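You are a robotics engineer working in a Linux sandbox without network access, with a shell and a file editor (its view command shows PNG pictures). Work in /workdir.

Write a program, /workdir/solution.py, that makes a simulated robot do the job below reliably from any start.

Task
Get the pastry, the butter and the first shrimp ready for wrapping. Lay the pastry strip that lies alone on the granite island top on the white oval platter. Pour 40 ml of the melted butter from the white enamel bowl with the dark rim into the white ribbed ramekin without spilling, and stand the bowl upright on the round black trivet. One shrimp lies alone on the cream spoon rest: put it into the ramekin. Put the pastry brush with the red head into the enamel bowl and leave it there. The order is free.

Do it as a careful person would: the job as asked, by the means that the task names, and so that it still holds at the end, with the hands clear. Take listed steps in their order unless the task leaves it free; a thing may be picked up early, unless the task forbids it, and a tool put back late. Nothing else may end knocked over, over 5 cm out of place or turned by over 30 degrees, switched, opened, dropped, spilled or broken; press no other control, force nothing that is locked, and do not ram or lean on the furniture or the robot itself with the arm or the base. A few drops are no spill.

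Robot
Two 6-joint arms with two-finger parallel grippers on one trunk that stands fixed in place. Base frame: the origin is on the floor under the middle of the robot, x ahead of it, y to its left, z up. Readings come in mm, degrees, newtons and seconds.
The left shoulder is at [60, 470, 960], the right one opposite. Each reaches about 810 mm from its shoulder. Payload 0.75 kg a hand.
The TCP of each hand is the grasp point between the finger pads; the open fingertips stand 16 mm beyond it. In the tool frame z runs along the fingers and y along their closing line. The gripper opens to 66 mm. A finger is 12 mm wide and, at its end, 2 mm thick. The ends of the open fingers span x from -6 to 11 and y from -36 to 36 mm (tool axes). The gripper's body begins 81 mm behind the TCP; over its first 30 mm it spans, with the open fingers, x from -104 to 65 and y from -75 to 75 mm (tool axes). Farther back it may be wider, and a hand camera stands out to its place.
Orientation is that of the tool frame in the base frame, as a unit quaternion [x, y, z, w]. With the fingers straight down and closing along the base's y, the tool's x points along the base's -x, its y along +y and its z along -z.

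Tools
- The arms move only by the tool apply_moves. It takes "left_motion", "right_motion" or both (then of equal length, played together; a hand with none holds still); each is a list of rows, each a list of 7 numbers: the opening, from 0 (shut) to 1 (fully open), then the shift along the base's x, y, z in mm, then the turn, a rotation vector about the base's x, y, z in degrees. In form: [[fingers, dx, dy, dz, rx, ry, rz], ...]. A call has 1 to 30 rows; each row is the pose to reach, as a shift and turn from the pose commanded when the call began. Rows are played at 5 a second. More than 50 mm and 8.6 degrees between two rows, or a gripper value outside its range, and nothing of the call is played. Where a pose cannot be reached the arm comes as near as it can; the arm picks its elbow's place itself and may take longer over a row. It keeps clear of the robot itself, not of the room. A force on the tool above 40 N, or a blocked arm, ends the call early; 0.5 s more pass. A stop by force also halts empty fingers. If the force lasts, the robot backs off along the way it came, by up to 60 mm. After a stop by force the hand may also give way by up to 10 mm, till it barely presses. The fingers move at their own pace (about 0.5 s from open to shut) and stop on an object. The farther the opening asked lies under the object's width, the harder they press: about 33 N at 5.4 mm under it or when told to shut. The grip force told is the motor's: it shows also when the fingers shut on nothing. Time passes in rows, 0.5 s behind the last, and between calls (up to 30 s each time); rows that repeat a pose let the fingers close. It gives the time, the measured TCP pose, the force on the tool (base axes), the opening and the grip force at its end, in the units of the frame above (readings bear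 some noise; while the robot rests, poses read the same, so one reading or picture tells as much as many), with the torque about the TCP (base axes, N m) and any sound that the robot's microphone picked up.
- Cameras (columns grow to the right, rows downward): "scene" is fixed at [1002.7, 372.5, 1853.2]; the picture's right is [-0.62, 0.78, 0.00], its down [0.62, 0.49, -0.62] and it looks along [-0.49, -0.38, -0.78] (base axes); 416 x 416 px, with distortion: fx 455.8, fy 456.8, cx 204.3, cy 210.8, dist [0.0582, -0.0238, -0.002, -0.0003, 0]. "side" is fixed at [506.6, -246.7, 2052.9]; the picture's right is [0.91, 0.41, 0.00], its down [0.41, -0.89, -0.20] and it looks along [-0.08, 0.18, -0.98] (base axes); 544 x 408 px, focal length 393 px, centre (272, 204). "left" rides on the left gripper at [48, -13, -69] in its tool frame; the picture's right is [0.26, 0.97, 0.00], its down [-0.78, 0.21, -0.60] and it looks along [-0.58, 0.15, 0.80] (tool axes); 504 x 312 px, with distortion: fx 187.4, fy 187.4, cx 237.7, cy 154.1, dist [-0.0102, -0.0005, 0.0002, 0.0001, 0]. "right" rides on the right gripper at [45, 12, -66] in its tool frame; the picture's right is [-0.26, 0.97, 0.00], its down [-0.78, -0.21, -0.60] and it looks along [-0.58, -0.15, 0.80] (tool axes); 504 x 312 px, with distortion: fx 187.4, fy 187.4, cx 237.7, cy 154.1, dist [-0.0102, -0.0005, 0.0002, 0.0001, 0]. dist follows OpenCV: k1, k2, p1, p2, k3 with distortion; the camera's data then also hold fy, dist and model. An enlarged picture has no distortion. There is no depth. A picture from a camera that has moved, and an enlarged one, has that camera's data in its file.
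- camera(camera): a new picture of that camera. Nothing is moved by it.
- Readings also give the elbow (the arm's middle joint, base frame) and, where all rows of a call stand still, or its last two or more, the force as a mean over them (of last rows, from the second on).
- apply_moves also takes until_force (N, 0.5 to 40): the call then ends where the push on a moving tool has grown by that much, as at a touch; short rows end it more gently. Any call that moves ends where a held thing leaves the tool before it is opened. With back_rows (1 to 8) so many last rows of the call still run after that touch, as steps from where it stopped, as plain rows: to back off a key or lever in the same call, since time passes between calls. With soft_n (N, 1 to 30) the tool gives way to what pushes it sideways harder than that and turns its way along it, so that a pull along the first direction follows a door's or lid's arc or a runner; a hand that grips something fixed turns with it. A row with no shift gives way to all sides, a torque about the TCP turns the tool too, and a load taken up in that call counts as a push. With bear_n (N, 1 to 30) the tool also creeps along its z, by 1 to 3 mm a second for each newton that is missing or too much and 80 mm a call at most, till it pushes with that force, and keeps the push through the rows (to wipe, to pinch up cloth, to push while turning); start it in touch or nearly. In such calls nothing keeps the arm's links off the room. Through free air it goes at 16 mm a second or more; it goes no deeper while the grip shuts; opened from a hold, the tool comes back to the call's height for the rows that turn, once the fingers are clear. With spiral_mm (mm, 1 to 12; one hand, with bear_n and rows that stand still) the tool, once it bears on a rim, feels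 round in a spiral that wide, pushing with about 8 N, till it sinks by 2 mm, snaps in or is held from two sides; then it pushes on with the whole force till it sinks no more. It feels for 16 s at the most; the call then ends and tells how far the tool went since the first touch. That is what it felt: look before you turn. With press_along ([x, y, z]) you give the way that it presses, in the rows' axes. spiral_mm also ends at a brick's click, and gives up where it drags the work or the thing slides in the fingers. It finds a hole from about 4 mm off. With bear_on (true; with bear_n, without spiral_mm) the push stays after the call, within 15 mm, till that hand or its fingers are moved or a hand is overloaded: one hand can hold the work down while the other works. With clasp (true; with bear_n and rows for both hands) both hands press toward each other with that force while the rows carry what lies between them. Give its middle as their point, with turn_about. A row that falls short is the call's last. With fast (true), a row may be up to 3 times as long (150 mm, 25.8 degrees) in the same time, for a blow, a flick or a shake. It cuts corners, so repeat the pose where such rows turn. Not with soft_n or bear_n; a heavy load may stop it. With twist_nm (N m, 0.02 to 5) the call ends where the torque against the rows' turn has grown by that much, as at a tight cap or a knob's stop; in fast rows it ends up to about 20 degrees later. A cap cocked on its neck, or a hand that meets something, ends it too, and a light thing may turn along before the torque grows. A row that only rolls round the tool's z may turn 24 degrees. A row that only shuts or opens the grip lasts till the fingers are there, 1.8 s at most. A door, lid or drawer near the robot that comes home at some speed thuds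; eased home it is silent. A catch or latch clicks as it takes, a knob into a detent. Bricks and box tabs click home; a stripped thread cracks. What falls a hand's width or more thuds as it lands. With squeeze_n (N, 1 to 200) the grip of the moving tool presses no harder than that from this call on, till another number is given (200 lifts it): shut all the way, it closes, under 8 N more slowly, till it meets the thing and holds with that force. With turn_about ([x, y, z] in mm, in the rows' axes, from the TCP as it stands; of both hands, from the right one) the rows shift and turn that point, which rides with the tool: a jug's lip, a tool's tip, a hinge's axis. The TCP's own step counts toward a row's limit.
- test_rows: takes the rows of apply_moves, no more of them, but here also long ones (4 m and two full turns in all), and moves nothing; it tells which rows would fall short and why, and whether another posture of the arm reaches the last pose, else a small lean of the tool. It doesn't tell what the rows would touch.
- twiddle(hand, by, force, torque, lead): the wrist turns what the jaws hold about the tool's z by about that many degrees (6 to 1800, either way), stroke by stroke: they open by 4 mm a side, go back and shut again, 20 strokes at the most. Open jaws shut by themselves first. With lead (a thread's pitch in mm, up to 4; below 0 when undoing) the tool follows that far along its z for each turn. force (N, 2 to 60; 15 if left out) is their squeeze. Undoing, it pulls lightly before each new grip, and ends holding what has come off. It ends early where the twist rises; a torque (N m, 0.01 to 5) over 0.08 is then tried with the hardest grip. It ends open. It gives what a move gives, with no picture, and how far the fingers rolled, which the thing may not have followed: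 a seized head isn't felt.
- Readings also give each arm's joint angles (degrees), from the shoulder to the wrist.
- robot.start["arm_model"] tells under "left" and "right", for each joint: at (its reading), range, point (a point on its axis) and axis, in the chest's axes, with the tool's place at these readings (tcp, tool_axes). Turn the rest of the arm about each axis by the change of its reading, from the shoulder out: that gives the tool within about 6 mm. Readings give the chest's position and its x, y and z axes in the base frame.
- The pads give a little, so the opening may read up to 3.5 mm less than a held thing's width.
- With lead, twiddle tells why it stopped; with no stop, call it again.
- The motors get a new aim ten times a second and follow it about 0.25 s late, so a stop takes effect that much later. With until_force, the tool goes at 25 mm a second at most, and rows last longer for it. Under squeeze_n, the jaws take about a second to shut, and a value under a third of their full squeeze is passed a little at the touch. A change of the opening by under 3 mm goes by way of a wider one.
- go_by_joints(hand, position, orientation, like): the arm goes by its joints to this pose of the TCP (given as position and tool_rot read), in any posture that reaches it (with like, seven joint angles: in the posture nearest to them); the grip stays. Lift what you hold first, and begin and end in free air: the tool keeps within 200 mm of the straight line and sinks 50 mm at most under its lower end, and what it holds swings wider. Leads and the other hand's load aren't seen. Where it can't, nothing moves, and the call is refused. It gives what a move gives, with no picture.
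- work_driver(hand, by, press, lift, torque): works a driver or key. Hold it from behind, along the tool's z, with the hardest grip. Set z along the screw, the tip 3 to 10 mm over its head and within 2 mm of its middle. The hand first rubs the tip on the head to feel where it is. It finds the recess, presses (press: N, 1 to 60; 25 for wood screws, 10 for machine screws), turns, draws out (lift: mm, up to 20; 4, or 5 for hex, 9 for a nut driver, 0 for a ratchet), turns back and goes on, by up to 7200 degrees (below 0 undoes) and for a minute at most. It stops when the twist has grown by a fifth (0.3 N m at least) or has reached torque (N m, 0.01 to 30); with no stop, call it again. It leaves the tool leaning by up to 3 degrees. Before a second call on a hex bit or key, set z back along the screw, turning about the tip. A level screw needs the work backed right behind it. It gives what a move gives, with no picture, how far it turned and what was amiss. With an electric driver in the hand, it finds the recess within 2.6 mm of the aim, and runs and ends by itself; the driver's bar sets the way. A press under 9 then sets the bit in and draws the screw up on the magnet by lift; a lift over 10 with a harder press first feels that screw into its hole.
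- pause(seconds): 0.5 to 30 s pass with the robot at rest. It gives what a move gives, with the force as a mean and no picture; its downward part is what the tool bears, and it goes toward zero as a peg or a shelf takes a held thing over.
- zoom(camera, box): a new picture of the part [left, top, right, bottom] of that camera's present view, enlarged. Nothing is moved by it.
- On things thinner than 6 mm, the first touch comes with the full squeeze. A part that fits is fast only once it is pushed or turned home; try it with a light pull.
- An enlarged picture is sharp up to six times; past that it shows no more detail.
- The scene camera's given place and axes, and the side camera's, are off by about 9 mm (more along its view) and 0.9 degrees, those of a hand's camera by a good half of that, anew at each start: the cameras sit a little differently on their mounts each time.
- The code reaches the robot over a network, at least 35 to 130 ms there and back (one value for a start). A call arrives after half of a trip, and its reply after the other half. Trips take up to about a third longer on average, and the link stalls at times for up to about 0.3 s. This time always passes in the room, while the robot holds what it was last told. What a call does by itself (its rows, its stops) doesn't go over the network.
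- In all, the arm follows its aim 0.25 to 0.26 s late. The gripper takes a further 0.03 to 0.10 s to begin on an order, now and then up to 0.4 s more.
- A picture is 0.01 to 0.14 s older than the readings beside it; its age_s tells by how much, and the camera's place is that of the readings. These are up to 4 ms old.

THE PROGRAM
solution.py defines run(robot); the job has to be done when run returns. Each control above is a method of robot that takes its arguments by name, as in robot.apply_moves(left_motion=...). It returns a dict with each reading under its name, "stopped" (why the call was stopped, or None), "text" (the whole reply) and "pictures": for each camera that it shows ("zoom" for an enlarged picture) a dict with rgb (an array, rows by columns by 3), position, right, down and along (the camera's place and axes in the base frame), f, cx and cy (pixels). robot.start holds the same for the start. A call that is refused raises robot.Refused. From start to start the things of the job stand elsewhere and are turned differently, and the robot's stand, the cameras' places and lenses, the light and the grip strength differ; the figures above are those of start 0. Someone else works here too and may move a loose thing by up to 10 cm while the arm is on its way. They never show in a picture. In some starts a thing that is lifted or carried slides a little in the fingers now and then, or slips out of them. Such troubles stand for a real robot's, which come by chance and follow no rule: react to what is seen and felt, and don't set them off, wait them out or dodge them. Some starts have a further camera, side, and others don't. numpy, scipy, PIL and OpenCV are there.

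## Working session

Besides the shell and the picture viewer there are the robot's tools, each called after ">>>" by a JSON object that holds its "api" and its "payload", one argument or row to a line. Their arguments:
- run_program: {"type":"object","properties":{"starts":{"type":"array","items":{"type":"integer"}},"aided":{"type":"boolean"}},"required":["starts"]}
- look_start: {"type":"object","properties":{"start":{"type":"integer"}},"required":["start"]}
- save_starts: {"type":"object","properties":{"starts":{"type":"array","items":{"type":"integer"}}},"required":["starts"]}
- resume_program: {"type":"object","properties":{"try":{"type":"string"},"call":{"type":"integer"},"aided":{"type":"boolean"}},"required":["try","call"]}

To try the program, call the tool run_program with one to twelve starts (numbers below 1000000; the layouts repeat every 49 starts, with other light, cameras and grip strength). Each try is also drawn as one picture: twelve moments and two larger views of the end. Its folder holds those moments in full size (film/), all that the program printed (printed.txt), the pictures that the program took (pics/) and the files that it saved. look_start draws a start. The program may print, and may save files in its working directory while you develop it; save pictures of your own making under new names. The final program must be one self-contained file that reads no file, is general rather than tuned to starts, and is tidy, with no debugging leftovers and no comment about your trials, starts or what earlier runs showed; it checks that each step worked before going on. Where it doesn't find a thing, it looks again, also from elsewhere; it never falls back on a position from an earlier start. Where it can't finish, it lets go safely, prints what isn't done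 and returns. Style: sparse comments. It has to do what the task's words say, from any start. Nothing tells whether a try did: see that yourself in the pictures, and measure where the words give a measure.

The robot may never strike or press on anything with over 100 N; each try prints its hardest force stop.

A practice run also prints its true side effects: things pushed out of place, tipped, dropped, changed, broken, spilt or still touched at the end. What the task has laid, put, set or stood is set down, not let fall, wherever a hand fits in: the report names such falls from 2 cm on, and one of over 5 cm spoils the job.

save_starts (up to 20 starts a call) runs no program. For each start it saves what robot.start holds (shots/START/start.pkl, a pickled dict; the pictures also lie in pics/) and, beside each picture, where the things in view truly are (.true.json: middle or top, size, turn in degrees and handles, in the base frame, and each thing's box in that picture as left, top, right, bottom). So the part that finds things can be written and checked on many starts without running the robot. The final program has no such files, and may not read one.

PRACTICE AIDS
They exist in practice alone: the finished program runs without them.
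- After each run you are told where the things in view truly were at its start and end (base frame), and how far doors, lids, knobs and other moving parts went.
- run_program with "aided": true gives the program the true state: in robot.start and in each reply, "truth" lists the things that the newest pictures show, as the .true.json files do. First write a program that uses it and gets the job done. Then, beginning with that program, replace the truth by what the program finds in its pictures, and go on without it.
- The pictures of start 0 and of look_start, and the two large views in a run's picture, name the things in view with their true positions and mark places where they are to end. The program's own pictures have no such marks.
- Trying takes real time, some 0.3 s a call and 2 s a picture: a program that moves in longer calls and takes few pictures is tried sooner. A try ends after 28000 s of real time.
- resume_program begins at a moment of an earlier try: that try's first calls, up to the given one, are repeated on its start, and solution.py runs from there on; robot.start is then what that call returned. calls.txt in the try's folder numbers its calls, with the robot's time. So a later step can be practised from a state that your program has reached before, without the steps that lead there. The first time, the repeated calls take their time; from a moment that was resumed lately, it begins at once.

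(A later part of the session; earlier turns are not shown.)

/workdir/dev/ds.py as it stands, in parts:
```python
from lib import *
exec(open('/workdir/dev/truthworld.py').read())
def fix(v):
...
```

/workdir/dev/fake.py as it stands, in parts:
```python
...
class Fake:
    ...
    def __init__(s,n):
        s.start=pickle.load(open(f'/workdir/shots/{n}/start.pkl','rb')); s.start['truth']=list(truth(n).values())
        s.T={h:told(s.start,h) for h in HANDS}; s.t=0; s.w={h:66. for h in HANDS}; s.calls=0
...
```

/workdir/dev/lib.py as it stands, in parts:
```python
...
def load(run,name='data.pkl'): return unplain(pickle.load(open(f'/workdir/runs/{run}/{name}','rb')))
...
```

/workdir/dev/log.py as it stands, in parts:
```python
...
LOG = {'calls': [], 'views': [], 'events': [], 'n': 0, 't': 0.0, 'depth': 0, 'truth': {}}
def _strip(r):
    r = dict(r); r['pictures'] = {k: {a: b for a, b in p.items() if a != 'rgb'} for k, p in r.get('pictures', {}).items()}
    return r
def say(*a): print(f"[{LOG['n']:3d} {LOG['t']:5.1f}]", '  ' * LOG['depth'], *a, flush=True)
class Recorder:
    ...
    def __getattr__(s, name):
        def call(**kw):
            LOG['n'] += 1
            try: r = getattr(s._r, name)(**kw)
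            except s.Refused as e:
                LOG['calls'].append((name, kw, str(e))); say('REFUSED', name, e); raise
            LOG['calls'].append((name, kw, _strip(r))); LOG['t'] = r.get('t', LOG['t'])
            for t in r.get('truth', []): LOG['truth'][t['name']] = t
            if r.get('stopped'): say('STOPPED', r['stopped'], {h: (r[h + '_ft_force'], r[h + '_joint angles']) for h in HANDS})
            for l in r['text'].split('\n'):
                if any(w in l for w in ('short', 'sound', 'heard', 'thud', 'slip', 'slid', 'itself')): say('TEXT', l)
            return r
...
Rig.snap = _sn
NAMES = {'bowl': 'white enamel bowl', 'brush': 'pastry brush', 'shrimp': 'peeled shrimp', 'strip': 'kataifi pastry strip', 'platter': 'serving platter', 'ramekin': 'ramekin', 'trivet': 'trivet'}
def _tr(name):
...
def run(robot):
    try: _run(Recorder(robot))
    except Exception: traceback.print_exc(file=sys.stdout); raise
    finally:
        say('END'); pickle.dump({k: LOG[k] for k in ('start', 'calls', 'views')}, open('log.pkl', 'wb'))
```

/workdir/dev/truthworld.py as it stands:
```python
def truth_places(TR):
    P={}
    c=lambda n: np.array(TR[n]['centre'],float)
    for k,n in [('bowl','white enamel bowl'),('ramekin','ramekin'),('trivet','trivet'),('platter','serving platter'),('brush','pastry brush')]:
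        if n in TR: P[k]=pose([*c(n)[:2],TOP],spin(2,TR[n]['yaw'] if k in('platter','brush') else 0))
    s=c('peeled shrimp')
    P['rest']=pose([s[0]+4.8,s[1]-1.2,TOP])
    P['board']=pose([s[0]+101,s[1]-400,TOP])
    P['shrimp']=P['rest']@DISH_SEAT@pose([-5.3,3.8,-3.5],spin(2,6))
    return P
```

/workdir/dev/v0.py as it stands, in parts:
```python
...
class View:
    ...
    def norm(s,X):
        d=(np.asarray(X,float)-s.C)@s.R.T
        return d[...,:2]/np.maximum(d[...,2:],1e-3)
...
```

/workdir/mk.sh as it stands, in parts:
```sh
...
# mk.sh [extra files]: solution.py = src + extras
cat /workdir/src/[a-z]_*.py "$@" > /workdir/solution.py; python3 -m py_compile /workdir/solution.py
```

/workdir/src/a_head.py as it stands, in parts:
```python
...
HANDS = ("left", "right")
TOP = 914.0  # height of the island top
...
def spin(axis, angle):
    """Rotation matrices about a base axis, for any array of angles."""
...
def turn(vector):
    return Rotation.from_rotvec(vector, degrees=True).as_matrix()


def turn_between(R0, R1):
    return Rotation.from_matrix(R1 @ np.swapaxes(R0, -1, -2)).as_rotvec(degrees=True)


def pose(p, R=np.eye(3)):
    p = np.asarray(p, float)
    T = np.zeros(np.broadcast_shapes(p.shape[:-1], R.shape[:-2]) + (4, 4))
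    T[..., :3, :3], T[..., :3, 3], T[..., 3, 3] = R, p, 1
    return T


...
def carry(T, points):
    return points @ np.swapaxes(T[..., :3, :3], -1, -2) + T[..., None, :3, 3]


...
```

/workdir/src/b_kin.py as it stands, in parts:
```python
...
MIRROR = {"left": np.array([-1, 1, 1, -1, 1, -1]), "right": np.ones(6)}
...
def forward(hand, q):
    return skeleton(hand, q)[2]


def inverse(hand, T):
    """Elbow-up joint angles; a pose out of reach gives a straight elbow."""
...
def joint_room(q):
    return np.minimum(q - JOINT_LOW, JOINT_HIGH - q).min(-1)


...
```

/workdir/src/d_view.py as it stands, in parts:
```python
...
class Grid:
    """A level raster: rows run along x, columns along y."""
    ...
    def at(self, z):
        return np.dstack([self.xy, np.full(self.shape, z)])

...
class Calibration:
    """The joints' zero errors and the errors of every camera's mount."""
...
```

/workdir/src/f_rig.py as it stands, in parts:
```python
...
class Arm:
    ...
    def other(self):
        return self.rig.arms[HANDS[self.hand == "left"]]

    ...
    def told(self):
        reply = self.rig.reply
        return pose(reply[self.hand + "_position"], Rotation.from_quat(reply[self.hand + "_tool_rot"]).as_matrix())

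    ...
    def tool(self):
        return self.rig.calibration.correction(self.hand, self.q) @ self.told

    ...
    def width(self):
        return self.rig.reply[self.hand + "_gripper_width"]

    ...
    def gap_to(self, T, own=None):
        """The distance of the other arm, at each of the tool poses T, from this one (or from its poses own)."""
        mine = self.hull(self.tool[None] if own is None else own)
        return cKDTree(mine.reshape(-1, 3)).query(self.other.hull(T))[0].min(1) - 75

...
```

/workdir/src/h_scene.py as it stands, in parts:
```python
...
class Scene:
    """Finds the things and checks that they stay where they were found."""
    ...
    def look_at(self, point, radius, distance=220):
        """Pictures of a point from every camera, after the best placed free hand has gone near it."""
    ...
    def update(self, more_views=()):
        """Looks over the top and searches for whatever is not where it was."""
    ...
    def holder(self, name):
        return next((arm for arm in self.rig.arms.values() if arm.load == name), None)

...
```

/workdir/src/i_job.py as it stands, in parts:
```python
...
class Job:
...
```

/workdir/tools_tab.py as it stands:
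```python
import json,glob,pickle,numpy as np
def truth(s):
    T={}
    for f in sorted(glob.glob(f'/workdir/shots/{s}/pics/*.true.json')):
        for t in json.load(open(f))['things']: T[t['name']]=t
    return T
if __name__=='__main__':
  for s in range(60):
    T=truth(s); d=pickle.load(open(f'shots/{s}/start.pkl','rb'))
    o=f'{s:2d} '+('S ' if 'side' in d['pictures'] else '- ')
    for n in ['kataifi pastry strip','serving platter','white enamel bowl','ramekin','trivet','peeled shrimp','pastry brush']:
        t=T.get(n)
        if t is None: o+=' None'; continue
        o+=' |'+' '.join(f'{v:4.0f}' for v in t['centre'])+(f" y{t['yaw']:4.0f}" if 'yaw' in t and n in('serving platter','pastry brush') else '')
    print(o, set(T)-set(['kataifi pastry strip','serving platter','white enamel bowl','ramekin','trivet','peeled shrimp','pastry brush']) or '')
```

```bash
cd /workdir/dev && cat > dry.py <<'E'
# kinematic dry run with perception stubbed by the truth
import sys,os,pickle,glob
sys.path.insert(0,'/workdir')
G=globals()
for _f in sorted(glob.glob('/workdir/src/[a-z]_*.py')): exec(compile(open(_f).read(),_f,'exec'))
from tools_tab import truth
exec(open('/workdir/dev/truthworld.py').read())
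def told(rd,h): return pose(rd[h+'_position'],Rotation.from_quat(rd[h+'_tool_rot']).as_matrix())
class Fake:
    class Refused(Exception): pass
    def __init__(s,n):
        s.start=pickle.load(open(f'/workdir/shots/{n}/start.pkl','rb'))
        s.T={h:told(s.start,h) for h in HANDS}; s.t=0; s.w={h:66. for h in HANDS}; s.calls=0
    def rep(s,**k):
        r=dict(s.start); r.update(t=s.t,stopped=None,text='',**k); s.calls+=1
        for h in HANDS:
            q=inverse(h,s.T[h]); q=q-np.array([0,-1.4,-.4,0,-.17,0]); T=forward(h,q)
            r[h+'_position']=T[:3,3]; r[h+'_tool_rot']=Rotation.from_matrix(T[:3,:3]).as_quat(); r[h+'_joint angles']=np.insert(q*MIRROR[h],2,0); r[h+'_gripper_width']=s.w[h]
        return r
    def go_by_joints(s,hand,position,orientation,like): s.T[hand]=pose(position,Rotation.from_quat(orientation).as_matrix()); s.t+=2; return s.rep()
    def apply_moves(s,**k):
        for h in HANDS:
            if h+'_motion' in k:
                m=np.array(k[h+'_motion']); assert 1<=len(m)<=30
                a=np.r_[np.zeros((1,7)),m]; assert np.linalg.norm(np.diff(a[:,1:4],axis=0),axis=1).max()<50
                Rr=turn(a[:,4:]); assert np.linalg.norm(turn_between(Rr[:-1],Rr[1:]),axis=1).max()<8.6
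                Ts=pose(s.T[h][:3,3]+m[:,1:4],turn(m[:,4:])@s.T[h][:3,:3]); q=inverse(h,Ts); arm=JOB.rig.arms[h]
                if joint_room(q).min()<0: say('LIMIT',h,q[joint_room(q).argmin()])
                if len(q)>1 and abs(np.diff(q,axis=0)).max()>20: say('JUMP',h,abs(np.diff(q,axis=0)).max(0))
                if arm.load=='bowl':
                    tl=np.degrees(np.arccos((Ts@arm.held)[:,2,2])).max()
                    if tl>30 and len(m)>8: say('TILT',tl)
                g=arm.other.gap_to(Ts).min()
                if g<10: say('GAP',h,g)
                s.T[h]=Ts[-1]; s.w[h]=max(m[-1,0]*66,9); n=len(m)
        s.t+=n*.2+.6; return s.rep()
    def pause(s,seconds): s.t+=seconds; return s.rep()
    def camera(s,camera): return s.rep()
    def zoom(s,camera,box): return s.rep(pictures={'zoom':s.start['pictures'][camera]})
N=int(sys.argv[1]); TR=truth(N); P=truth_places(TR)
Calibration.fit=lambda *a:{'l':7}
def _upd(s,v=()): s.places.update({k:v for k,v in P.items() if k!='shrimp' and k not in s.places and not s.holder(k)})
Scene.update=_upd
def _insp(s,n):
    T=s.places.setdefault(n,P[n]); s.look_at(T[:3,3],100); LOG['found']=[(T,1.,1.)]; return T
Scene.inspect=_insp
def _strip_i(s):
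    k=np.array(TR['kataifi pastry strip']['centre'],float); T=pose([*k[:2],TOP+4],spin(2,-9.5))
    if 'strip' in JOB.taken_at: T=P['platter']
    s.strip=carry(T,Grid((-106,-19),(106,19),2).at(0).reshape(-1,3)); return s.strip
Scene.inspect_strip=_strip_i
Scene.confirm=lambda s,p:None
def _reg(s,a): LOG['sup']=0
Job.regard=_reg
def _m(s,v):
    a=v.other; s.volume=max(s.volume,5.5*(np.degrees(np.arccos((a.tool@a.held)[2,2]))-45.5))
Job.measure=_m
_ji=Job.__init__
def ji(s,r): G['JOB']=s; _ji(s,r)
Job.__init__=ji
exec(open('/workdir/dev/log.py').read().replace('_strip(','_strp('))
os.chdir('/tmp'); f=Fake(N); run(f); print(f.t,f.calls)
E
time python3 dry.py 3 2>&1 | cut -c1-230
```

```text
[ 32  22.2]  fit({..} views:le,ri,le,ri,le,ri,le,ri,le,ri,le,ri,le,ri) -> {..} {'l': 7} 
[ 36  25.4]  find_board(<__main__.View object at 0x7fec825bc9f0> [4.9 0.2 0.3]) -> <[ 740. -428.  914.] x0 z0/0>  
[ 37  25.4]  find_board(<__main__.View object at 0x7fec825bc9f0> [4.9 0.2 0.2]) -> <[ 724. -412.  914.] x0 z0/0>  
[ 37  25.4]  inspect_strip() -> pts2014@[526.8  50.2 918. ]  
[ 39  30.6]  point_camera(Plan(-0.5 left <[ 542.8  264.6 1045.3] x-139 z158/-80> | None)) -> None  
[ 42  30.6]  inspect(platter) -> <[560. 200. 914.] x-90 z0/0> (1.00, 1.00)  
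[ 42  30.6]  pastry_laid() -> False  
[ 42  30.6]  > lay_pastry()
[ 42  30.6]    > take(strip Plan(-4.9 left <[447.3  63.6 935.5] x-9 z168/-9> | <[453.   62.7 918. ] x-9 z0/0>) 12.00)
[ 43  31.8]      set_fingers(left 56.00) -> None <[ 541.7  267.3 1039.6] x-138 z159/-81> w56.0 q[-16.  27.  57. -19.  87. -60.] e[ 0.  -1.4 -0.4 -0.  -0.2  0. ] F[-0.2, -0.3, 0.5] 
[ 45  37.8]      point_camera(Plan(-1.2 right <[ 468.2 -102.  1084.4] x165 z132/104> | None)) -> None  
[ 48  49.0]      approach(left <[447.3  63.6 935.5] x-9 z168/-9>) -> None err [ 0.4 -0.7  0.7] <[448.   62.5 961.1] x-9 z166/-16> w56.0 q[-49.  35.  58.   8.  75. 139.] e[ 0.  -1.4 -0.4  0.  -0.2 -0. ] F[-0.2, -0.3, 0.5] 
[ 57  58.0]      lower(left 923.48) -> 923.64 <[447.3  63.4 923.6] x-10 z169/-6> w56.0 q[-49.  39.  58.   8.  75. 139.] e[ 0.  -1.4 -0.4 -0.  -0.2 -0. ] F[-0.2, -0.3, 0.5] 
[ 58  59.2]      set_fingers(left 12 5) -> None <[447.3  63.4 923.6] x-10 z169/-6> w12.0 q[-49.  39.  58.   8.  75. 139.] e[ 0.  -1.4 -0.4 -0.  -0.2 -0. ] F[-0.2, -0.3, 0.5] 
[ 58  59.2]    < take -> left  
[ 61  68.2]    point_camera(Plan(-inf None None | None)) -> None  
[ 65  68.2]    inspect(platter) -> <[560. 200. 914.] x-90 z0/0> (1.00, 1.00)  
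[ 65  68.2]    FAILED in lay_pastry there is no room or reach to lay the pastry
[ 65  68.2]  > recover()
[ 68  77.0]  pastry_laid() -> False  
[ 68  77.0]  > lay_pastry()
[ 70  83.2]    point_camera(Plan(-6.1 right <[ 501.7  -34.9 1086. ] x125 z121/82> | None)) -> None  
[ 74  83.2]    inspect(platter) -> <[560. 200. 914.] x-90 z0/0> (1.00, 1.00)  
[ 74  83.2]    FAILED in lay_pastry there is no room or reach to lay the pastry
[ 74  83.2]  > recover()
[ 77  91.6]  pastry_laid() -> False  
[ 77  91.6]  > lay_pastry()
[ 79  97.6]    point_camera(Plan(-6.1 right <[ 501.7  -34.9 1086. ] x125 z121/82> | None)) -> None  
[ 83  97.6]    inspect(platter) -> <[560. 200. 914.] x-90 z0/0> (1.00, 1.00)  
[ 83  97.6]    FAILED in lay_pastry there is no room or reach to lay the pastry
[ 83  97.6]  > recover()
[ 86 105.8]  pastry_laid() -> False  
[ 86 105.8]  > lay_pastry()
[ 88 111.8]    point_camera(Plan(-6.1 right <[ 501.7  -34.9 1086. ] x125 z121/82> | None)) -> None  
[ 92 111.8]    inspect(platter) -> <[560. 200. 914.] x-90 z0/0> (1.00, 1.00)  
[ 92 111.8]    FAILED in lay_pastry there is no room or reach to lay the pastry
[ 92 111.8]  > recover()
[ 95 120.0]  pastry_laid() -> False  
[ 95 120.0]  > lay_pastry()
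[ 97 126.0]    point_camera(Plan(-6.1 right <[ 501.7  -34.9 1086. ] x125 z121/82> | None)) -> None  
[101 126.0]    inspect(platter) -> <[560. 200. 914.] x-90 z0/0> (1.00, 1.00)  
[101 126.0]    FAILED in lay_pastry there is no room or reach to lay the pastry
[101 126.0]  > recover()
[104 134.2]  pastry_laid() -> False  
[104 134.2]  > lay_pastry()
[106 140.2]    point_camera(Plan(-6.1 right <[ 501.7  -34.9 1086. ] x125 z121/82> | None)) -> None  
[110 140.2]    inspect(platter) -> <[560. 200. 914.] x-90 z0/0> (1.00, 1.00)  
[110 140.2]    FAILED in lay_pastry there is no room or reach to lay the pastry
[110 140.2]  > recover()
[113 148.4]  pastry_laid() -> False  
Not done: lay the pastry on the platter (it did not hold).
[113 148.4]  > pour_butter()
[115 154.2]    point_camera(Plan(-0.4 right <[ 419.2 -169.7 1039.6] x170 z154/129> | None)) -> None  
[118 154.2]    inspect(trivet) -> <[ 381. -108.  914.] x0 z0/0> (1.00, 1.00)  
[120 159.2]    point_camera(Plan(-0.6 right <[ 515.9 -118.  1037.5] x93 z151/72> | None)) -> None  
[123 159.2]    inspect(ramekin) -> <[550. -50. 914.] x0 z0/0> (1.00, 1.00)  
[125 163.6]    point_camera(Plan(-0.2 right <[ 512.7 -263.5 1041.6] x57 z151/78> | None)) -> None  
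[128 163.6]    inspect(bowl) -> <[ 540. -200.  914.] x0 z0/0> (1.00, 1.00)  
[128 163.6]    plan_pour(left <[-48.4  57.9  57.7] x-82 z138/20> {..}) -> (-1.11, -270.00, -150.00)  
[128 163.6]    plan_pour(left <[ 48.4 -57.9  57.7] x98 z138/-160> {..}) -> (-1.01, -270.00, -150.00)  
[128 163.6]    plan_pour(left <[-31.8  57.9  68.3] x-84 z152/29> {..}) -> (-inf, -180.00, -90.00)  
[128 163.6]    plan_pour(left <[ 31.8 -57.9  68.3] x96 z152/-151> {..}) -> (-inf, -180.00, -90.00)  
[128 163.6]    plan_pour(left <[-13.1  57.9  74.2] x-88 z164/53> {..}) -> (-inf, -180.00, -90.00)  
[128 163.6]    plan_pour(left <[ 13.1 -57.9  74.2] x92 z164/-127> {..}) -> (-inf, -180.00, -90.00)  
[128 163.6]    plan_pour(right <[48.4 57.9 57.7] x-98 z138/160> {..}) -> (0.00, 270.00, 150.00)  
[128 163.6]    plan_pour(right <[-48.4 -57.9  57.7] x82 z138/-20> {..}) -> (0.00, 270.00, 150.00)  
[128 163.6]    plan_pour(right <[31.8 57.9 68.3] x-96 z152/151> {..}) -> (-0.11, 260.00, 140.00)  
[128 163.6]    plan_pour(right <[-31.8 -57.9  68.3] x84 z152/-29> {..}) -> (-0.11, 260.00, 140.00)  
[128 163.6]    plan_pour(right <[13.1 57.9 74.2] x-92 z164/127> {..}) -> (-1.07, 245.00, 140.00)  
[128 163.6]    plan_pour(right <[-13.1 -57.9  74.2] x88 z164/-53> {..}) -> (-1.07, 245.00, 140.00)  
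[128 163.6]    > take(bowl Plan(-1.1 right <[ 527.3 -272.3  974.4] x-16 z152/16> | <[ 540. -200.  914.] x-100 z0/0>))
[129 164.8]      set_fingers(right 44.00) -> None <[ 512.7 -263.5 1041.6] x57 z151/78> w44.0 q[ 15.  17.  75.  27.  75. 131.] e[-0.  -1.4 -0.4 -0.  -0.2  0. ] F[0.0, 0.1, 0.6] 
[131 173.0]      point_camera(Plan(-2.4 left <[ 377.  -142.5 1081.7] x-45 z115/-45> | None)) -> None  
[134 185.2]      approach(right <[ 527.3 -272.3  974.4] x-16 z152/16>) -> None err [-0.  0. -0.] <[ 526.  -272.8  999.4] x-17 z149/16> w44.0 q[  25.   11.   93.   -6.   46. -140.] e[ 0.  -1.4 -0.4 -0.  -0.2  0. ] F[0.0, 0.1, 0.6] 
[141 192.2]      lower(right 974.40) -> 974.21 <[ 527.3 -272.3  974.2] x-16 z152/16> w44.0 q[  25.   13.   93.   -6.   46. -140.] e[-0.  -1.4 -0.4 -0.  -0.2 -0. ] F[0.0, 0.1, 0.6] 
[142 193.4]      set_fingers(right 0 200) -> None <[ 527.3 -272.3  974.2] x-16 z152/16> w9 q[  25.   13.   93.   -6.   46. -140.] e[-0.  -1.4 -0.4 -0.  -0.2 -0. ] F[0.0, 0.1, 0.6] 
[142 193.4]    < take -> right  
[143 197.2]    point_camera(Plan(-inf None None | None)) -> None  
[146 197.2]    inspect(ramekin) -> <[550. -50. 914.] x0 z0/0> (1.00, 1.00)  
[146 197.2]    regard(right) -> None 0 now <[ 541.4 -199.4  981. ] x-100 z7/-155> held <[-31.8 -58.   68.1] x84 z152/-29>  
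[146 197.2]    plan_pour(right <[-31.8 -58.   68.1] x84 z152/-29> {..}) -> (-0.11, 260.00, 140.00)  
[147 197.2]    TILT 32.00096369615421
[148 203.8]    TILT 35.41704563371757
[149 208.8]    TILT 33.6919317464113
[150 215.4]    GAP right 9.165205358292567
[151 222.0]    GAP right 9.165205358292567
[159 266.4]    point_camera(Plan(-1.1 left <[ 453.    45.5 1051.4] x18 z125/-47> | None)) -> None  
[159 266.4]    regard(right) -> None 0 now <[ 641.7 -127.   991.9] x-102 z25/140> held <[-31.8 -58.   68.1] x84 z152/-29>  
[160 268.2]    regard(right) -> None 0 now <[ 643.1 -129.2 1009. ] x-104 z30/142> held <[-31.8 -58.   68.1] x84 z152/-29>  
[160 268.2]    measure(left) -> None 0.0 ml tilt <[ 643.1 -129.2 1009. ] x-104 z30/142>  
[162 270.7]    measure(left) -> None 0.0 ml tilt <[ 645.  -129.7  997.3] x-104 z34/140>  
[164 273.0]    measure(left) -> None 0.0 ml tilt <[ 645.2 -130.2 1002.7] x-105 z36/140>  
[166 275.3]    measure(left) -> None 0.0 ml tilt <[ 645.8 -130.4  999.5] x-105 z38/140>  
[168 277.4]    measure(left) -> None 0.0 ml tilt <[ 646.1 -130.5  999.1] x-106 z40/140>  
[170 279.7]    measure(left) -> None 0.0 ml tilt <[ 646.1 -130.8 1002.8] x-107 z42/140>  
[172 281.8]    measure(left) -> None 0.0 ml tilt <[ 646.3 -130.4 1003.3] x-107 z44/140>  
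[174 283.9]    measure(left) -> None 0.4 ml tilt <[ 646.2 -130.7 1004.1] x-108 z46/140>  
[176 286.0]    measure(left) -> None 11.0 ml tilt <[ 646.  -130.6 1005.7] x-109 z47/140>  
[178 287.9]    measure(left) -> None 18.0 ml tilt <[ 645.9 -130.5 1007. ] x-109 z49/140>  
[180 289.8]    measure(left) -> None 22.7 ml tilt <[ 645.8 -130.5 1007.9] x-110 z50/140>  
[182 291.7]    measure(left) -> None 25.8 ml tilt <[ 645.7 -130.4 1008.6] x-110 z50/140>  
[184 293.8]    measure(left) -> None 27.9 ml tilt <[ 645.7 -130.3 1007.4] x-110 z51/140>  
[186 295.7]    measure(left) -> None 30.1 ml tilt <[ 645.6 -130.2 1007.9] x-110 z51/140>  
[188 297.6]    measure(left) -> None 32.3 ml tilt <[ 645.5 -130.2 1008.4] x-110 z51/140>  
[190 299.5]    measure(left) -> None 34.5 ml tilt <[ 645.4 -130.1 1008.3] x-110 z52/140>  
[192 301.4]    measure(left) -> None 36.7 ml tilt <[ 645.3 -130.  1008.8] x-111 z52/140>  
[194 303.3]    measure(left) -> None 39.0 ml tilt <[ 645.2 -130.  1009.4] x-111 z53/140>  
[196 306.0]    measure(left) -> None 39.0 ml tilt <[ 646.2 -130.8 1003.4] x-108 z45/140>  
[197 306.0]    TILT 42.87391958485506
[197 309.2]  bowl_stands() -> False  
[197 309.2]  > stand_bowl()
[197 309.2]    point_camera(Plan(-inf None None | None)) -> None  
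[200 309.2]    inspect(trivet) -> <[ 381. -108.  914.] x0 z0/0> (1.00, 1.00)  
[200 309.2]    regard(right) -> None 0 now <[ 641.7 -127.   991.9] x-102 z25/140> held <[-31.8 -58.   68.1] x84 z152/-29>  
[200 309.2]    > put(right Plan(-0.0 right <[ 368.3 -180.3  992.2] x-16 z152/16> | <[ 381. -108.  932.] x-100 z0/0>) 44.00)
[203 322.4]      point_camera(Plan(-2.1 left <[ 174.7  -63.6 1196.9] x-74 z128/-38> | None)) -> None  
[205 330.0]      approach(right <[ 368.3 -180.3  992.2] x-16 z152/16>) -> None err [-0.  0. -0.] <[ 366.6 -182.3 1016.9] x-17 z149/19> w9 q[  50.   -4.  108.  -20.   50. -107.] e[ 0.  -1.4 -0.4 -0.  -0.2  0. ] F[0.0, 0.1, 0.6] 
[213 338.0]      lower(right 984.21) -> 984.52 <[ 368.6 -179.9  984.5] x-16 z153/15> w9 q[  50.    1.  108.  -20.   50. -107.] e[ 0.  -1.4 -0.4 -0.  -0.2  0. ] F[0.0, 0.1, 0.6] 
[214 339.2]      set_fingers(right 44.00) -> None <[ 368.6 -179.9  984.5] x-16 z153/15> w44.0 q[  50.    1.  108.  -20.   50. -107.] e[ 0.  -1.4 -0.4 -0.  -0.2  0. ] F[0.0, 0.1, 0.6] 
[216 347.6]    < put -> <[ 381. -108.  932.] x-100 z0/0>  
[218 353.2]  point_camera(Plan(-0.4 right <[ 419.2 -169.7 1057.6] x170 z154/129> | None)) -> None  
[222 353.2]  inspect(bowl) -> <[ 381. -108.  932.] x-100 z0/0> (1.00, 1.00)  
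[222 353.2]  bowl_stands() -> True  
[222 353.2]  shrimp_in() -> False  
[222 353.2]  > put_shrimp()
[224 358.4]    point_camera(Plan(-0.7 right <[ 518.2 -117.8 1038.3] x75 z150/75> | None)) -> None  
[228 358.4]    inspect(ramekin) -> <[550. -50. 914.] x0 z0/0> (1.00, 1.00)  
[230 362.0]    point_camera(Plan(-1.7 right <[ 578.4  -96.5 1020.2] x60 z138/60> | None)) -> None  
[234 362.0]    inspect(rest) -> <[638.8 -18.2 914. ] x0 z0/0> (1.00, 1.00)  
[236 366.4]    point_camera(Plan(-1.6 right <[ 567.2  -88.3 1038.2] x83 z139/54> | None)) -> None  
[240 366.4]    inspect(shrimp) -> <[634.7 -14.4 933.1] x6 z17/180> (1.00, 1.00)  
[240 366.4]    plan_room_for_shrimp((Plan(-4.0 left <[636.6   6.3 947.7] x92 z127/-45> | <[638.7 -17.  934.3] x23 z17/180>), Plan(-4.0 left <[636.7   5.6 948.2] x94 z129/-43> | <[638.7 -17.  934.3] x23 z17/180>), Plan(-4.7 left <[
[240 366.4]    > move_ramekin([   0. -100.    0.])
[242 370.2]      point_camera(Plan(-0.2 right <[ 518.2 -117.8 1038.3] x75 z150/75> | None)) -> None  
[246 370.2]      inspect(ramekin) -> <[550. -50. 914.] x0 z0/0> (1.00, 1.00)  
[246 370.2]      > take(ramekin Plan(-2.1 right <[575.1 -84.  959.5] x-150 z148/30> | <[550. -50. 914.] x0 z0/0>))
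[247 371.4]        set_fingers(right 30.00) -> None <[ 518.2 -117.8 1038.3] x75 z150/75> w30.0 q[ 31.  30.  55.  21.  73. 133.] e[-0.  -1.4 -0.4 -0.  -0.2  0. ] F[0.0, 0.1, 0.6] 
[249 379.0]        point_camera(Plan(-1.3 left <[ 419.    30.7 1195. ] x-5 z134/-37> | None)) -> None  
[251 386.6]        approach(right <[575.1 -84.  959.5] x-150 z148/30>) -> None err [0. 0. 0.] <[574.8 -84.3 984.5] x-150 z146/30> w30.0 q[38. 38. 54. -5. 54. 10.] e[ 0.  -1.4 -0.4  0.  -0.2 -0. ] F[0.0, 0.1, 0.6] 
[258 393.6]        lower(right 959.50) -> 959.30 <[575.1 -84.  959.3] x-150 z148/30> w30.0 q[38. 40. 54. -5. 54. 10.] e[ 0.  -1.4 -0.4  0.  -0.2  0. ] F[0.0, 0.1, 0.6] 
[259 394.8]        set_fingers(right 0 200) -> None <[575.1 -84.  959.3] x-150 z148/30> w9 q[38. 40. 54. -5. 54. 10.] e[ 0.  -1.4 -0.4  0.  -0.2  0. ] F[0.0, 0.1, 0.6] 
[259 394.8]      < take -> right  
[259 394.8]      > put(right Plan(0.0 right <[ 575.1 -184.   959.3] x-150 z148/30> | <[ 550. -150.  914.] x0 z0/0>) 30.00)
[261 398.4]        point_camera(Plan(-1.9 left <[ 442.3  -12.4 1173.5] x-16 z128/-52> | None)) -> None  
[263 404.4]        approach(right <[ 575.1 -184.   959.3] x-150 z148/30>) -> None err [ 0. -0.  0.] <[ 574.7 -184.2  984.3] x-150 z146/30> w9 q[29. 25. 76.  1. 45. -2.] e[-0.  -1.4 -0.4  0.  -0.2  0. ] F[0.0, 0.1, 0.6] 
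[271 412.4]        lower(right 951.30) -> 951.58 <[ 575.1 -184.   951.6] x-150 z149/30> w9 q[29. 28. 76.  1. 45. -2.] e[ 0.  -1.4 -0.4 -0.  -0.2  0. ] F[0.0, 0.1, 0.6] 
[272 413.6]        set_fingers(right 30.00) -> None <[ 575.1 -184.   951.6] x-150 z149/30> w30.0 q[29. 28. 76.  1. 45. -2.] e[ 0.  -1.4 -0.4 -0.  -0.2  0. ] F[0.0, 0.1, 0.6] 
[274 420.8]      < put -> <[ 550. -150.  914.] x0 z0/0>  
[276 426.4]    point_camera(Plan(-0.6 right <[ 532.8 -212.1 1044. ] x139 z158/80> | None)) -> None  
[280 426.4]    inspect(ramekin) -> <[ 550. -150.  914.] x0 z0/0> (1.00, 1.00)  
[282 431.2]    point_camera(Plan(-2.0 right <[ 571.2  -92.1 1019. ] x83 z139/54> | None)) -> None  
[286 431.2]    inspect(rest) -> <[638.8 -18.2 914. ] x0 z0/0> (1.00, 1.00)  
[288 434.8]    point_camera(Plan(-1.5 right <[ 567.2  -88.3 1038.2] x83 z139/54> | None)) -> None  
[292 434.8]    inspect(shrimp) -> <[634.7 -14.4 933.1] x6 z17/180> (1.00, 1.00)  
[292 434.8]    > take(shrimp Plan(-1.4 right <[629.6 -27.2 943.7] x-132 z124/28> | <[635.8 -13.7 933.5] x-2 z17/-180>))
[293 436.0]      set_fingers(right 30.00) -> None <[ 567.2  -88.3 1038.2] x83 z139/54> w30.0 q[ 33.  33.  56.  17.  54. 131.] e[ 0.  -1.4 -0.4 -0.  -0.2  0. ] F[0.0, 0.1, 0.6] 
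[295 440.6]      point_camera(Plan(-0.8 left <[ 473.5   87.5 1179.2] x-5 z134/-37> | None)) -> None  
[297 448.8]      approach(right <[629.6 -27.2 943.7] x-132 z124/28>) -> None err [0. 0. 0.] <[629.7 -27.1 968.7] x-132 z122/28> w30.0 q[ 41.  47.  53. -26.  26.  20.] e[-0.  -1.4 -0.4  0.  -0.2 -0. ] F[0.0, 0.1, 0.6] 
[304 455.8]      lower(right 943.68) -> 943.49 <[629.6 -27.2 943.5] x-132 z124/28> w30.0 q[ 41.  49.  53. -26.  26.  20.] e[ 0.  -1.4 -0.4  0.  -0.2 -0. ] F[0.0, 0.1, 0.6] 
[305 457.0]      set_fingers(right 0 5) -> None <[629.6 -27.2 943.5] x-132 z124/28> w9 q[ 41.  49.  53. -26.  26.  20.] e[ 0.  -1.4 -0.4  0.  -0.2 -0. ] F[0.0, 0.1, 0.6] 
[305 457.0]    < take -> right  
[305 457.0]    > put(right Plan(-2.8 right <[ 560.2 -147.1  966.5] x-53 z147/63> | <[ 556.8 -143.5  949.3] x75 z36/165>) 24)
[307 462.0]      point_camera(Plan(-0.9 left <[ 453.6  -21.  1120.3] x-16 z128/-52> | None)) -> None  
[308 462.0]      GAP right 3.216245941706873
[313 495.4]      approach(right <[ 560.2 -147.1  966.5] x-53 z147/63>) -> None err [0. 0. 0.] <[ 559.5 -147.5  991.3] x-52 z145/61> w9 q[  27.   29.   68.   23.   55. -105.] e[-0.  -1.4 -0.4  0.  -0.2  0. ] F[0.0, 0.1, 0.6] 
[321 503.4]      lower(right 958.49) -> 958.80 <[ 560.3 -147.1  958.8] x-53 z148/64> w9 q[  27.   33.   68.   23.   55. -105.] e[-0.  -1.4 -0.4 -0.  -0.2  0. ] F[0.0, 0.1, 0.6] 
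[322 504.6]      set_fingers(right 24) -> None <[ 560.3 -147.1  958.8] x-53 z148/64> w24.0 q[  27.   33.   68.   23.   55. -105.] e[-0.  -1.4 -0.4 -0.  -0.2  0. ] F[0.0, 0.1, 0.6] 
[324 512.4]    < put -> <[ 556.8 -143.5  949.3] x75 z36/165>  
[326 517.8]    point_camera(Plan(-0.7 right <[ 517.3 -205.6 1064. ] x124 z158/65> | None)) -> None  
[330 517.8]  shrimp_in() -> True  
[330 517.8]  > move_ramekin([ -0. 100.  -0.])
[332 521.0]    point_camera(Plan(-0.0 right <[ 517.3 -205.6 1044. ] x124 z158/65> | None)) -> None  
[336 521.0]    inspect(ramekin) -> <[ 550. -150.  914.] x0 z0/0> (1.00, 1.00)  
[336 521.0]    > take(ramekin Plan(-2.1 right <[ 575.1 -184.   959.5] x-150 z148/30> | <[ 550. -150.  914.] x0 z0/0>))
[337 522.2]      set_fingers(right 30.00) -> None <[ 517.3 -205.6 1044. ] x124 z158/65> w30.0 q[25. 23. 64. 14. 77. 82.] e[-0.  -1.4 -0.4 -0.  -0.2  0. ] F[0.0, 0.1, 0.6] 
[339 527.2]      point_camera(Plan(-1.8 left <[ 442.3  -12.4 1173.7] x-16 z128/-52> | None)) -> None  
[341 533.6]      approach(right <[ 575.1 -184.   959.5] x-150 z148/30>) -> None err [-0. -0.  0.] <[ 574.7 -184.2  984.5] x-150 z146/30> w30.0 q[29. 25. 76.  1. 45. -2.] e[ 0.  -1.4 -0.4 -0.  -0.2  0. ] F[0.0, 0.1, 0.6] 
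[348 540.6]      lower(right 959.50) -> 959.31 <[ 575.1 -184.   959.3] x-150 z148/30> w30.0 q[29. 28. 76.  1. 45. -2.] e[ 0.  -1.4 -0.4 -0.  -0.2  0. ] F[0.0, 0.1, 0.6] 
[349 541.8]      set_fingers(right 0 200) -> None <[ 575.1 -184.   959.3] x-150 z148/30> w9 q[29. 28. 76.  1. 45. -2.] e[ 0.  -1.4 -0.4 -0.  -0.2  0. ] F[0.0, 0.1, 0.6] 
[349 541.8]    < take -> right  
[349 541.8]    > put(right Plan(0.0 right <[575.1 -84.  959.3] x-150 z148/30> | <[550. -50. 914.] x0 z0/0>) 30.00)
[351 545.4]      point_camera(Plan(-1.2 left <[ 419.    30.7 1194.8] x-5 z134/-37> | None)) -> None  
[353 551.2]      approach(right <[575.1 -84.  959.3] x-150 z148/30>) -> None err [0. 0. 0.] <[574.8 -84.3 984.3] x-150 z146/30> w9 q[38. 38. 54. -5. 54. 10.] e[-0.  -1.4 -0.4  0.  -0.2  0. ] F[0.0, 0.1, 0.6] 
[361 559.2]      lower(right 951.31) -> 951.57 <[575.1 -84.  951.6] x-150 z149/30> w9 q[38. 41. 54. -5. 54. 10.] e[ 0.  -1.4 -0.4 -0.  -0.2  0. ] F[0.0, 0.1, 0.6] 
[362 560.4]      set_fingers(right 30.00) -> None <[575.1 -84.  951.6] x-150 z149/30> w30.0 q[38. 41. 54. -5. 54. 10.] e[ 0.  -1.4 -0.4 -0.  -0.2  0. ] F[0.0, 0.1, 0.6] 
[364 568.4]    < put -> <[550. -50. 914.] x0 z0/0>  
[364 568.4]  brush_in() -> False  
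[364 568.4]  > put_brush()
[366 574.0]    point_camera(Plan(-0.4 right <[ 419.2 -169.7 1057.6] x170 z154/129> | None)) -> None  
[370 574.0]    inspect(bowl) -> <[ 381. -108.  932.] x-100 z0/0> (1.00, 1.00)  
[372 578.8]    point_camera(Plan(-0.2 right <[ 542.9 -431.8 1054.5] x121 z170/8> | None)) -> None  
[376 578.8]    inspect(brush) -> <[ 577. -420.  914.] x-125 z0/0> (1.00, 1.00)  
[376 578.8]    > take(brush Plan(-0.0 right <[ 607.4 -376.6  935.4] x55 z171/55> | <[ 577. -420.  914.] x-125 z0/0>) 12.00)
[377 580.0]      set_fingers(right 44.00) -> None <[ 542.9 -431.8 1054.5] x121 z170/8> w44.0 q[ 4. 19. 66.  1. 85. 63.] e[-0.  -1.4 -0.4  0.  -0.2  0. ] F[0.0, 0.1, 0.6] 
[379 585.8]      point_camera(Plan(-4.6 left <[ 410.9 -108.7 1128.9] x25 z114/-49> | None)) -> None  
[381 591.8]      approach(right <[ 607.4 -376.6  935.4] x55 z171/55>) -> None err [-0.  0.  0.] <[ 608.  -376.5  960.4] x55 z169/45> w44.0 q[  7.  36.  56.   7.  80. 131.] e[-0.  -1.4 -0.4  0.  -0.2  0. ] F[0.0, 0.1, 0.6] 
[390 600.8]      lower(right 923.43) -> 923.25 <[ 606.7 -376.6  923.2] x55 z172/61> w44.0 q[  7.  40.  56.   7.  80. 131.] e[-0.  -1.4 -0.4  0.  -0.2  0. ] F[0.0, 0.1, 0.6] 
[391 602.0]      set_fingers(right 0 200) -> None <[ 606.7 -376.6  923.2] x55 z172/61> w9 q[  7.  40.  56.   7.  80. 131.] e[-0.  -1.4 -0.4  0.  -0.2  0. ] F[0.0, 0.1, 0.6] 
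[391 602.0]    < take -> right  
[392 604.4]    regard(right) -> None 0 now <[ 578.7 -419.8  977.2] x-125 z7/-173> held <[-53.4   0.7   1.7] x180 z172/-7>  
[392 604.4]    > put(right Plan(0.0 right <[ 396.8  -15.5 1032.7] x80 z138/81> | <[390.6 -53.5 995.6] x-100 z34/-100>) 34)
[395 613.2]      point_camera(Plan(-0.3 left <[ 255.2   49.5 1195.9] x-30 z133/-30> | None)) -> None  
[398 627.2]      approach(right <[ 396.8  -15.5 1032.7] x80 z138/81>) -> None err [ 0.  0. -0.] <[ 394.2  -18.2 1057.3] x81 z136/80> w9 q[ 45.  17.  79.  31.  50. 132.] e[-0.  -1.4 -0.4  0.  -0.2  0. ] F[0.0, 0.1, 0.6] 
[406 635.2]      lower(right 1024.66) -> 1024.92 <[ 397.5  -14.9 1024.9] x79 z138/82> w9 q[ 45.  20.  79.  31.  50. 132.] e[ 0.  -1.4 -0.4  0.  -0.2 -0. ] F[0.0, 0.1, 0.6] 
[407 636.4]      set_fingers(right 34) -> None <[ 397.5  -14.9 1024.9] x79 z138/82> w34.0 q[ 45.  20.  79.  31.  50. 132.] e[ 0.  -1.4 -0.4  0.  -0.2 -0. ] F[0.0, 0.1, 0.6] 
[409 643.8]    < put -> <[390.6 -53.5 995.6] x-100 z34/-100>  
[411 649.2]    point_camera(Plan(-0.4 right <[ 394.  -182.3 1140. ] x169 z158/110> | None)) -> None  
[415 649.2]  brush_in() -> True  
[419 669.0]  END
669.0 419
real	0m16.528s
user	0m15.092s
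sys	0m0.477s
```

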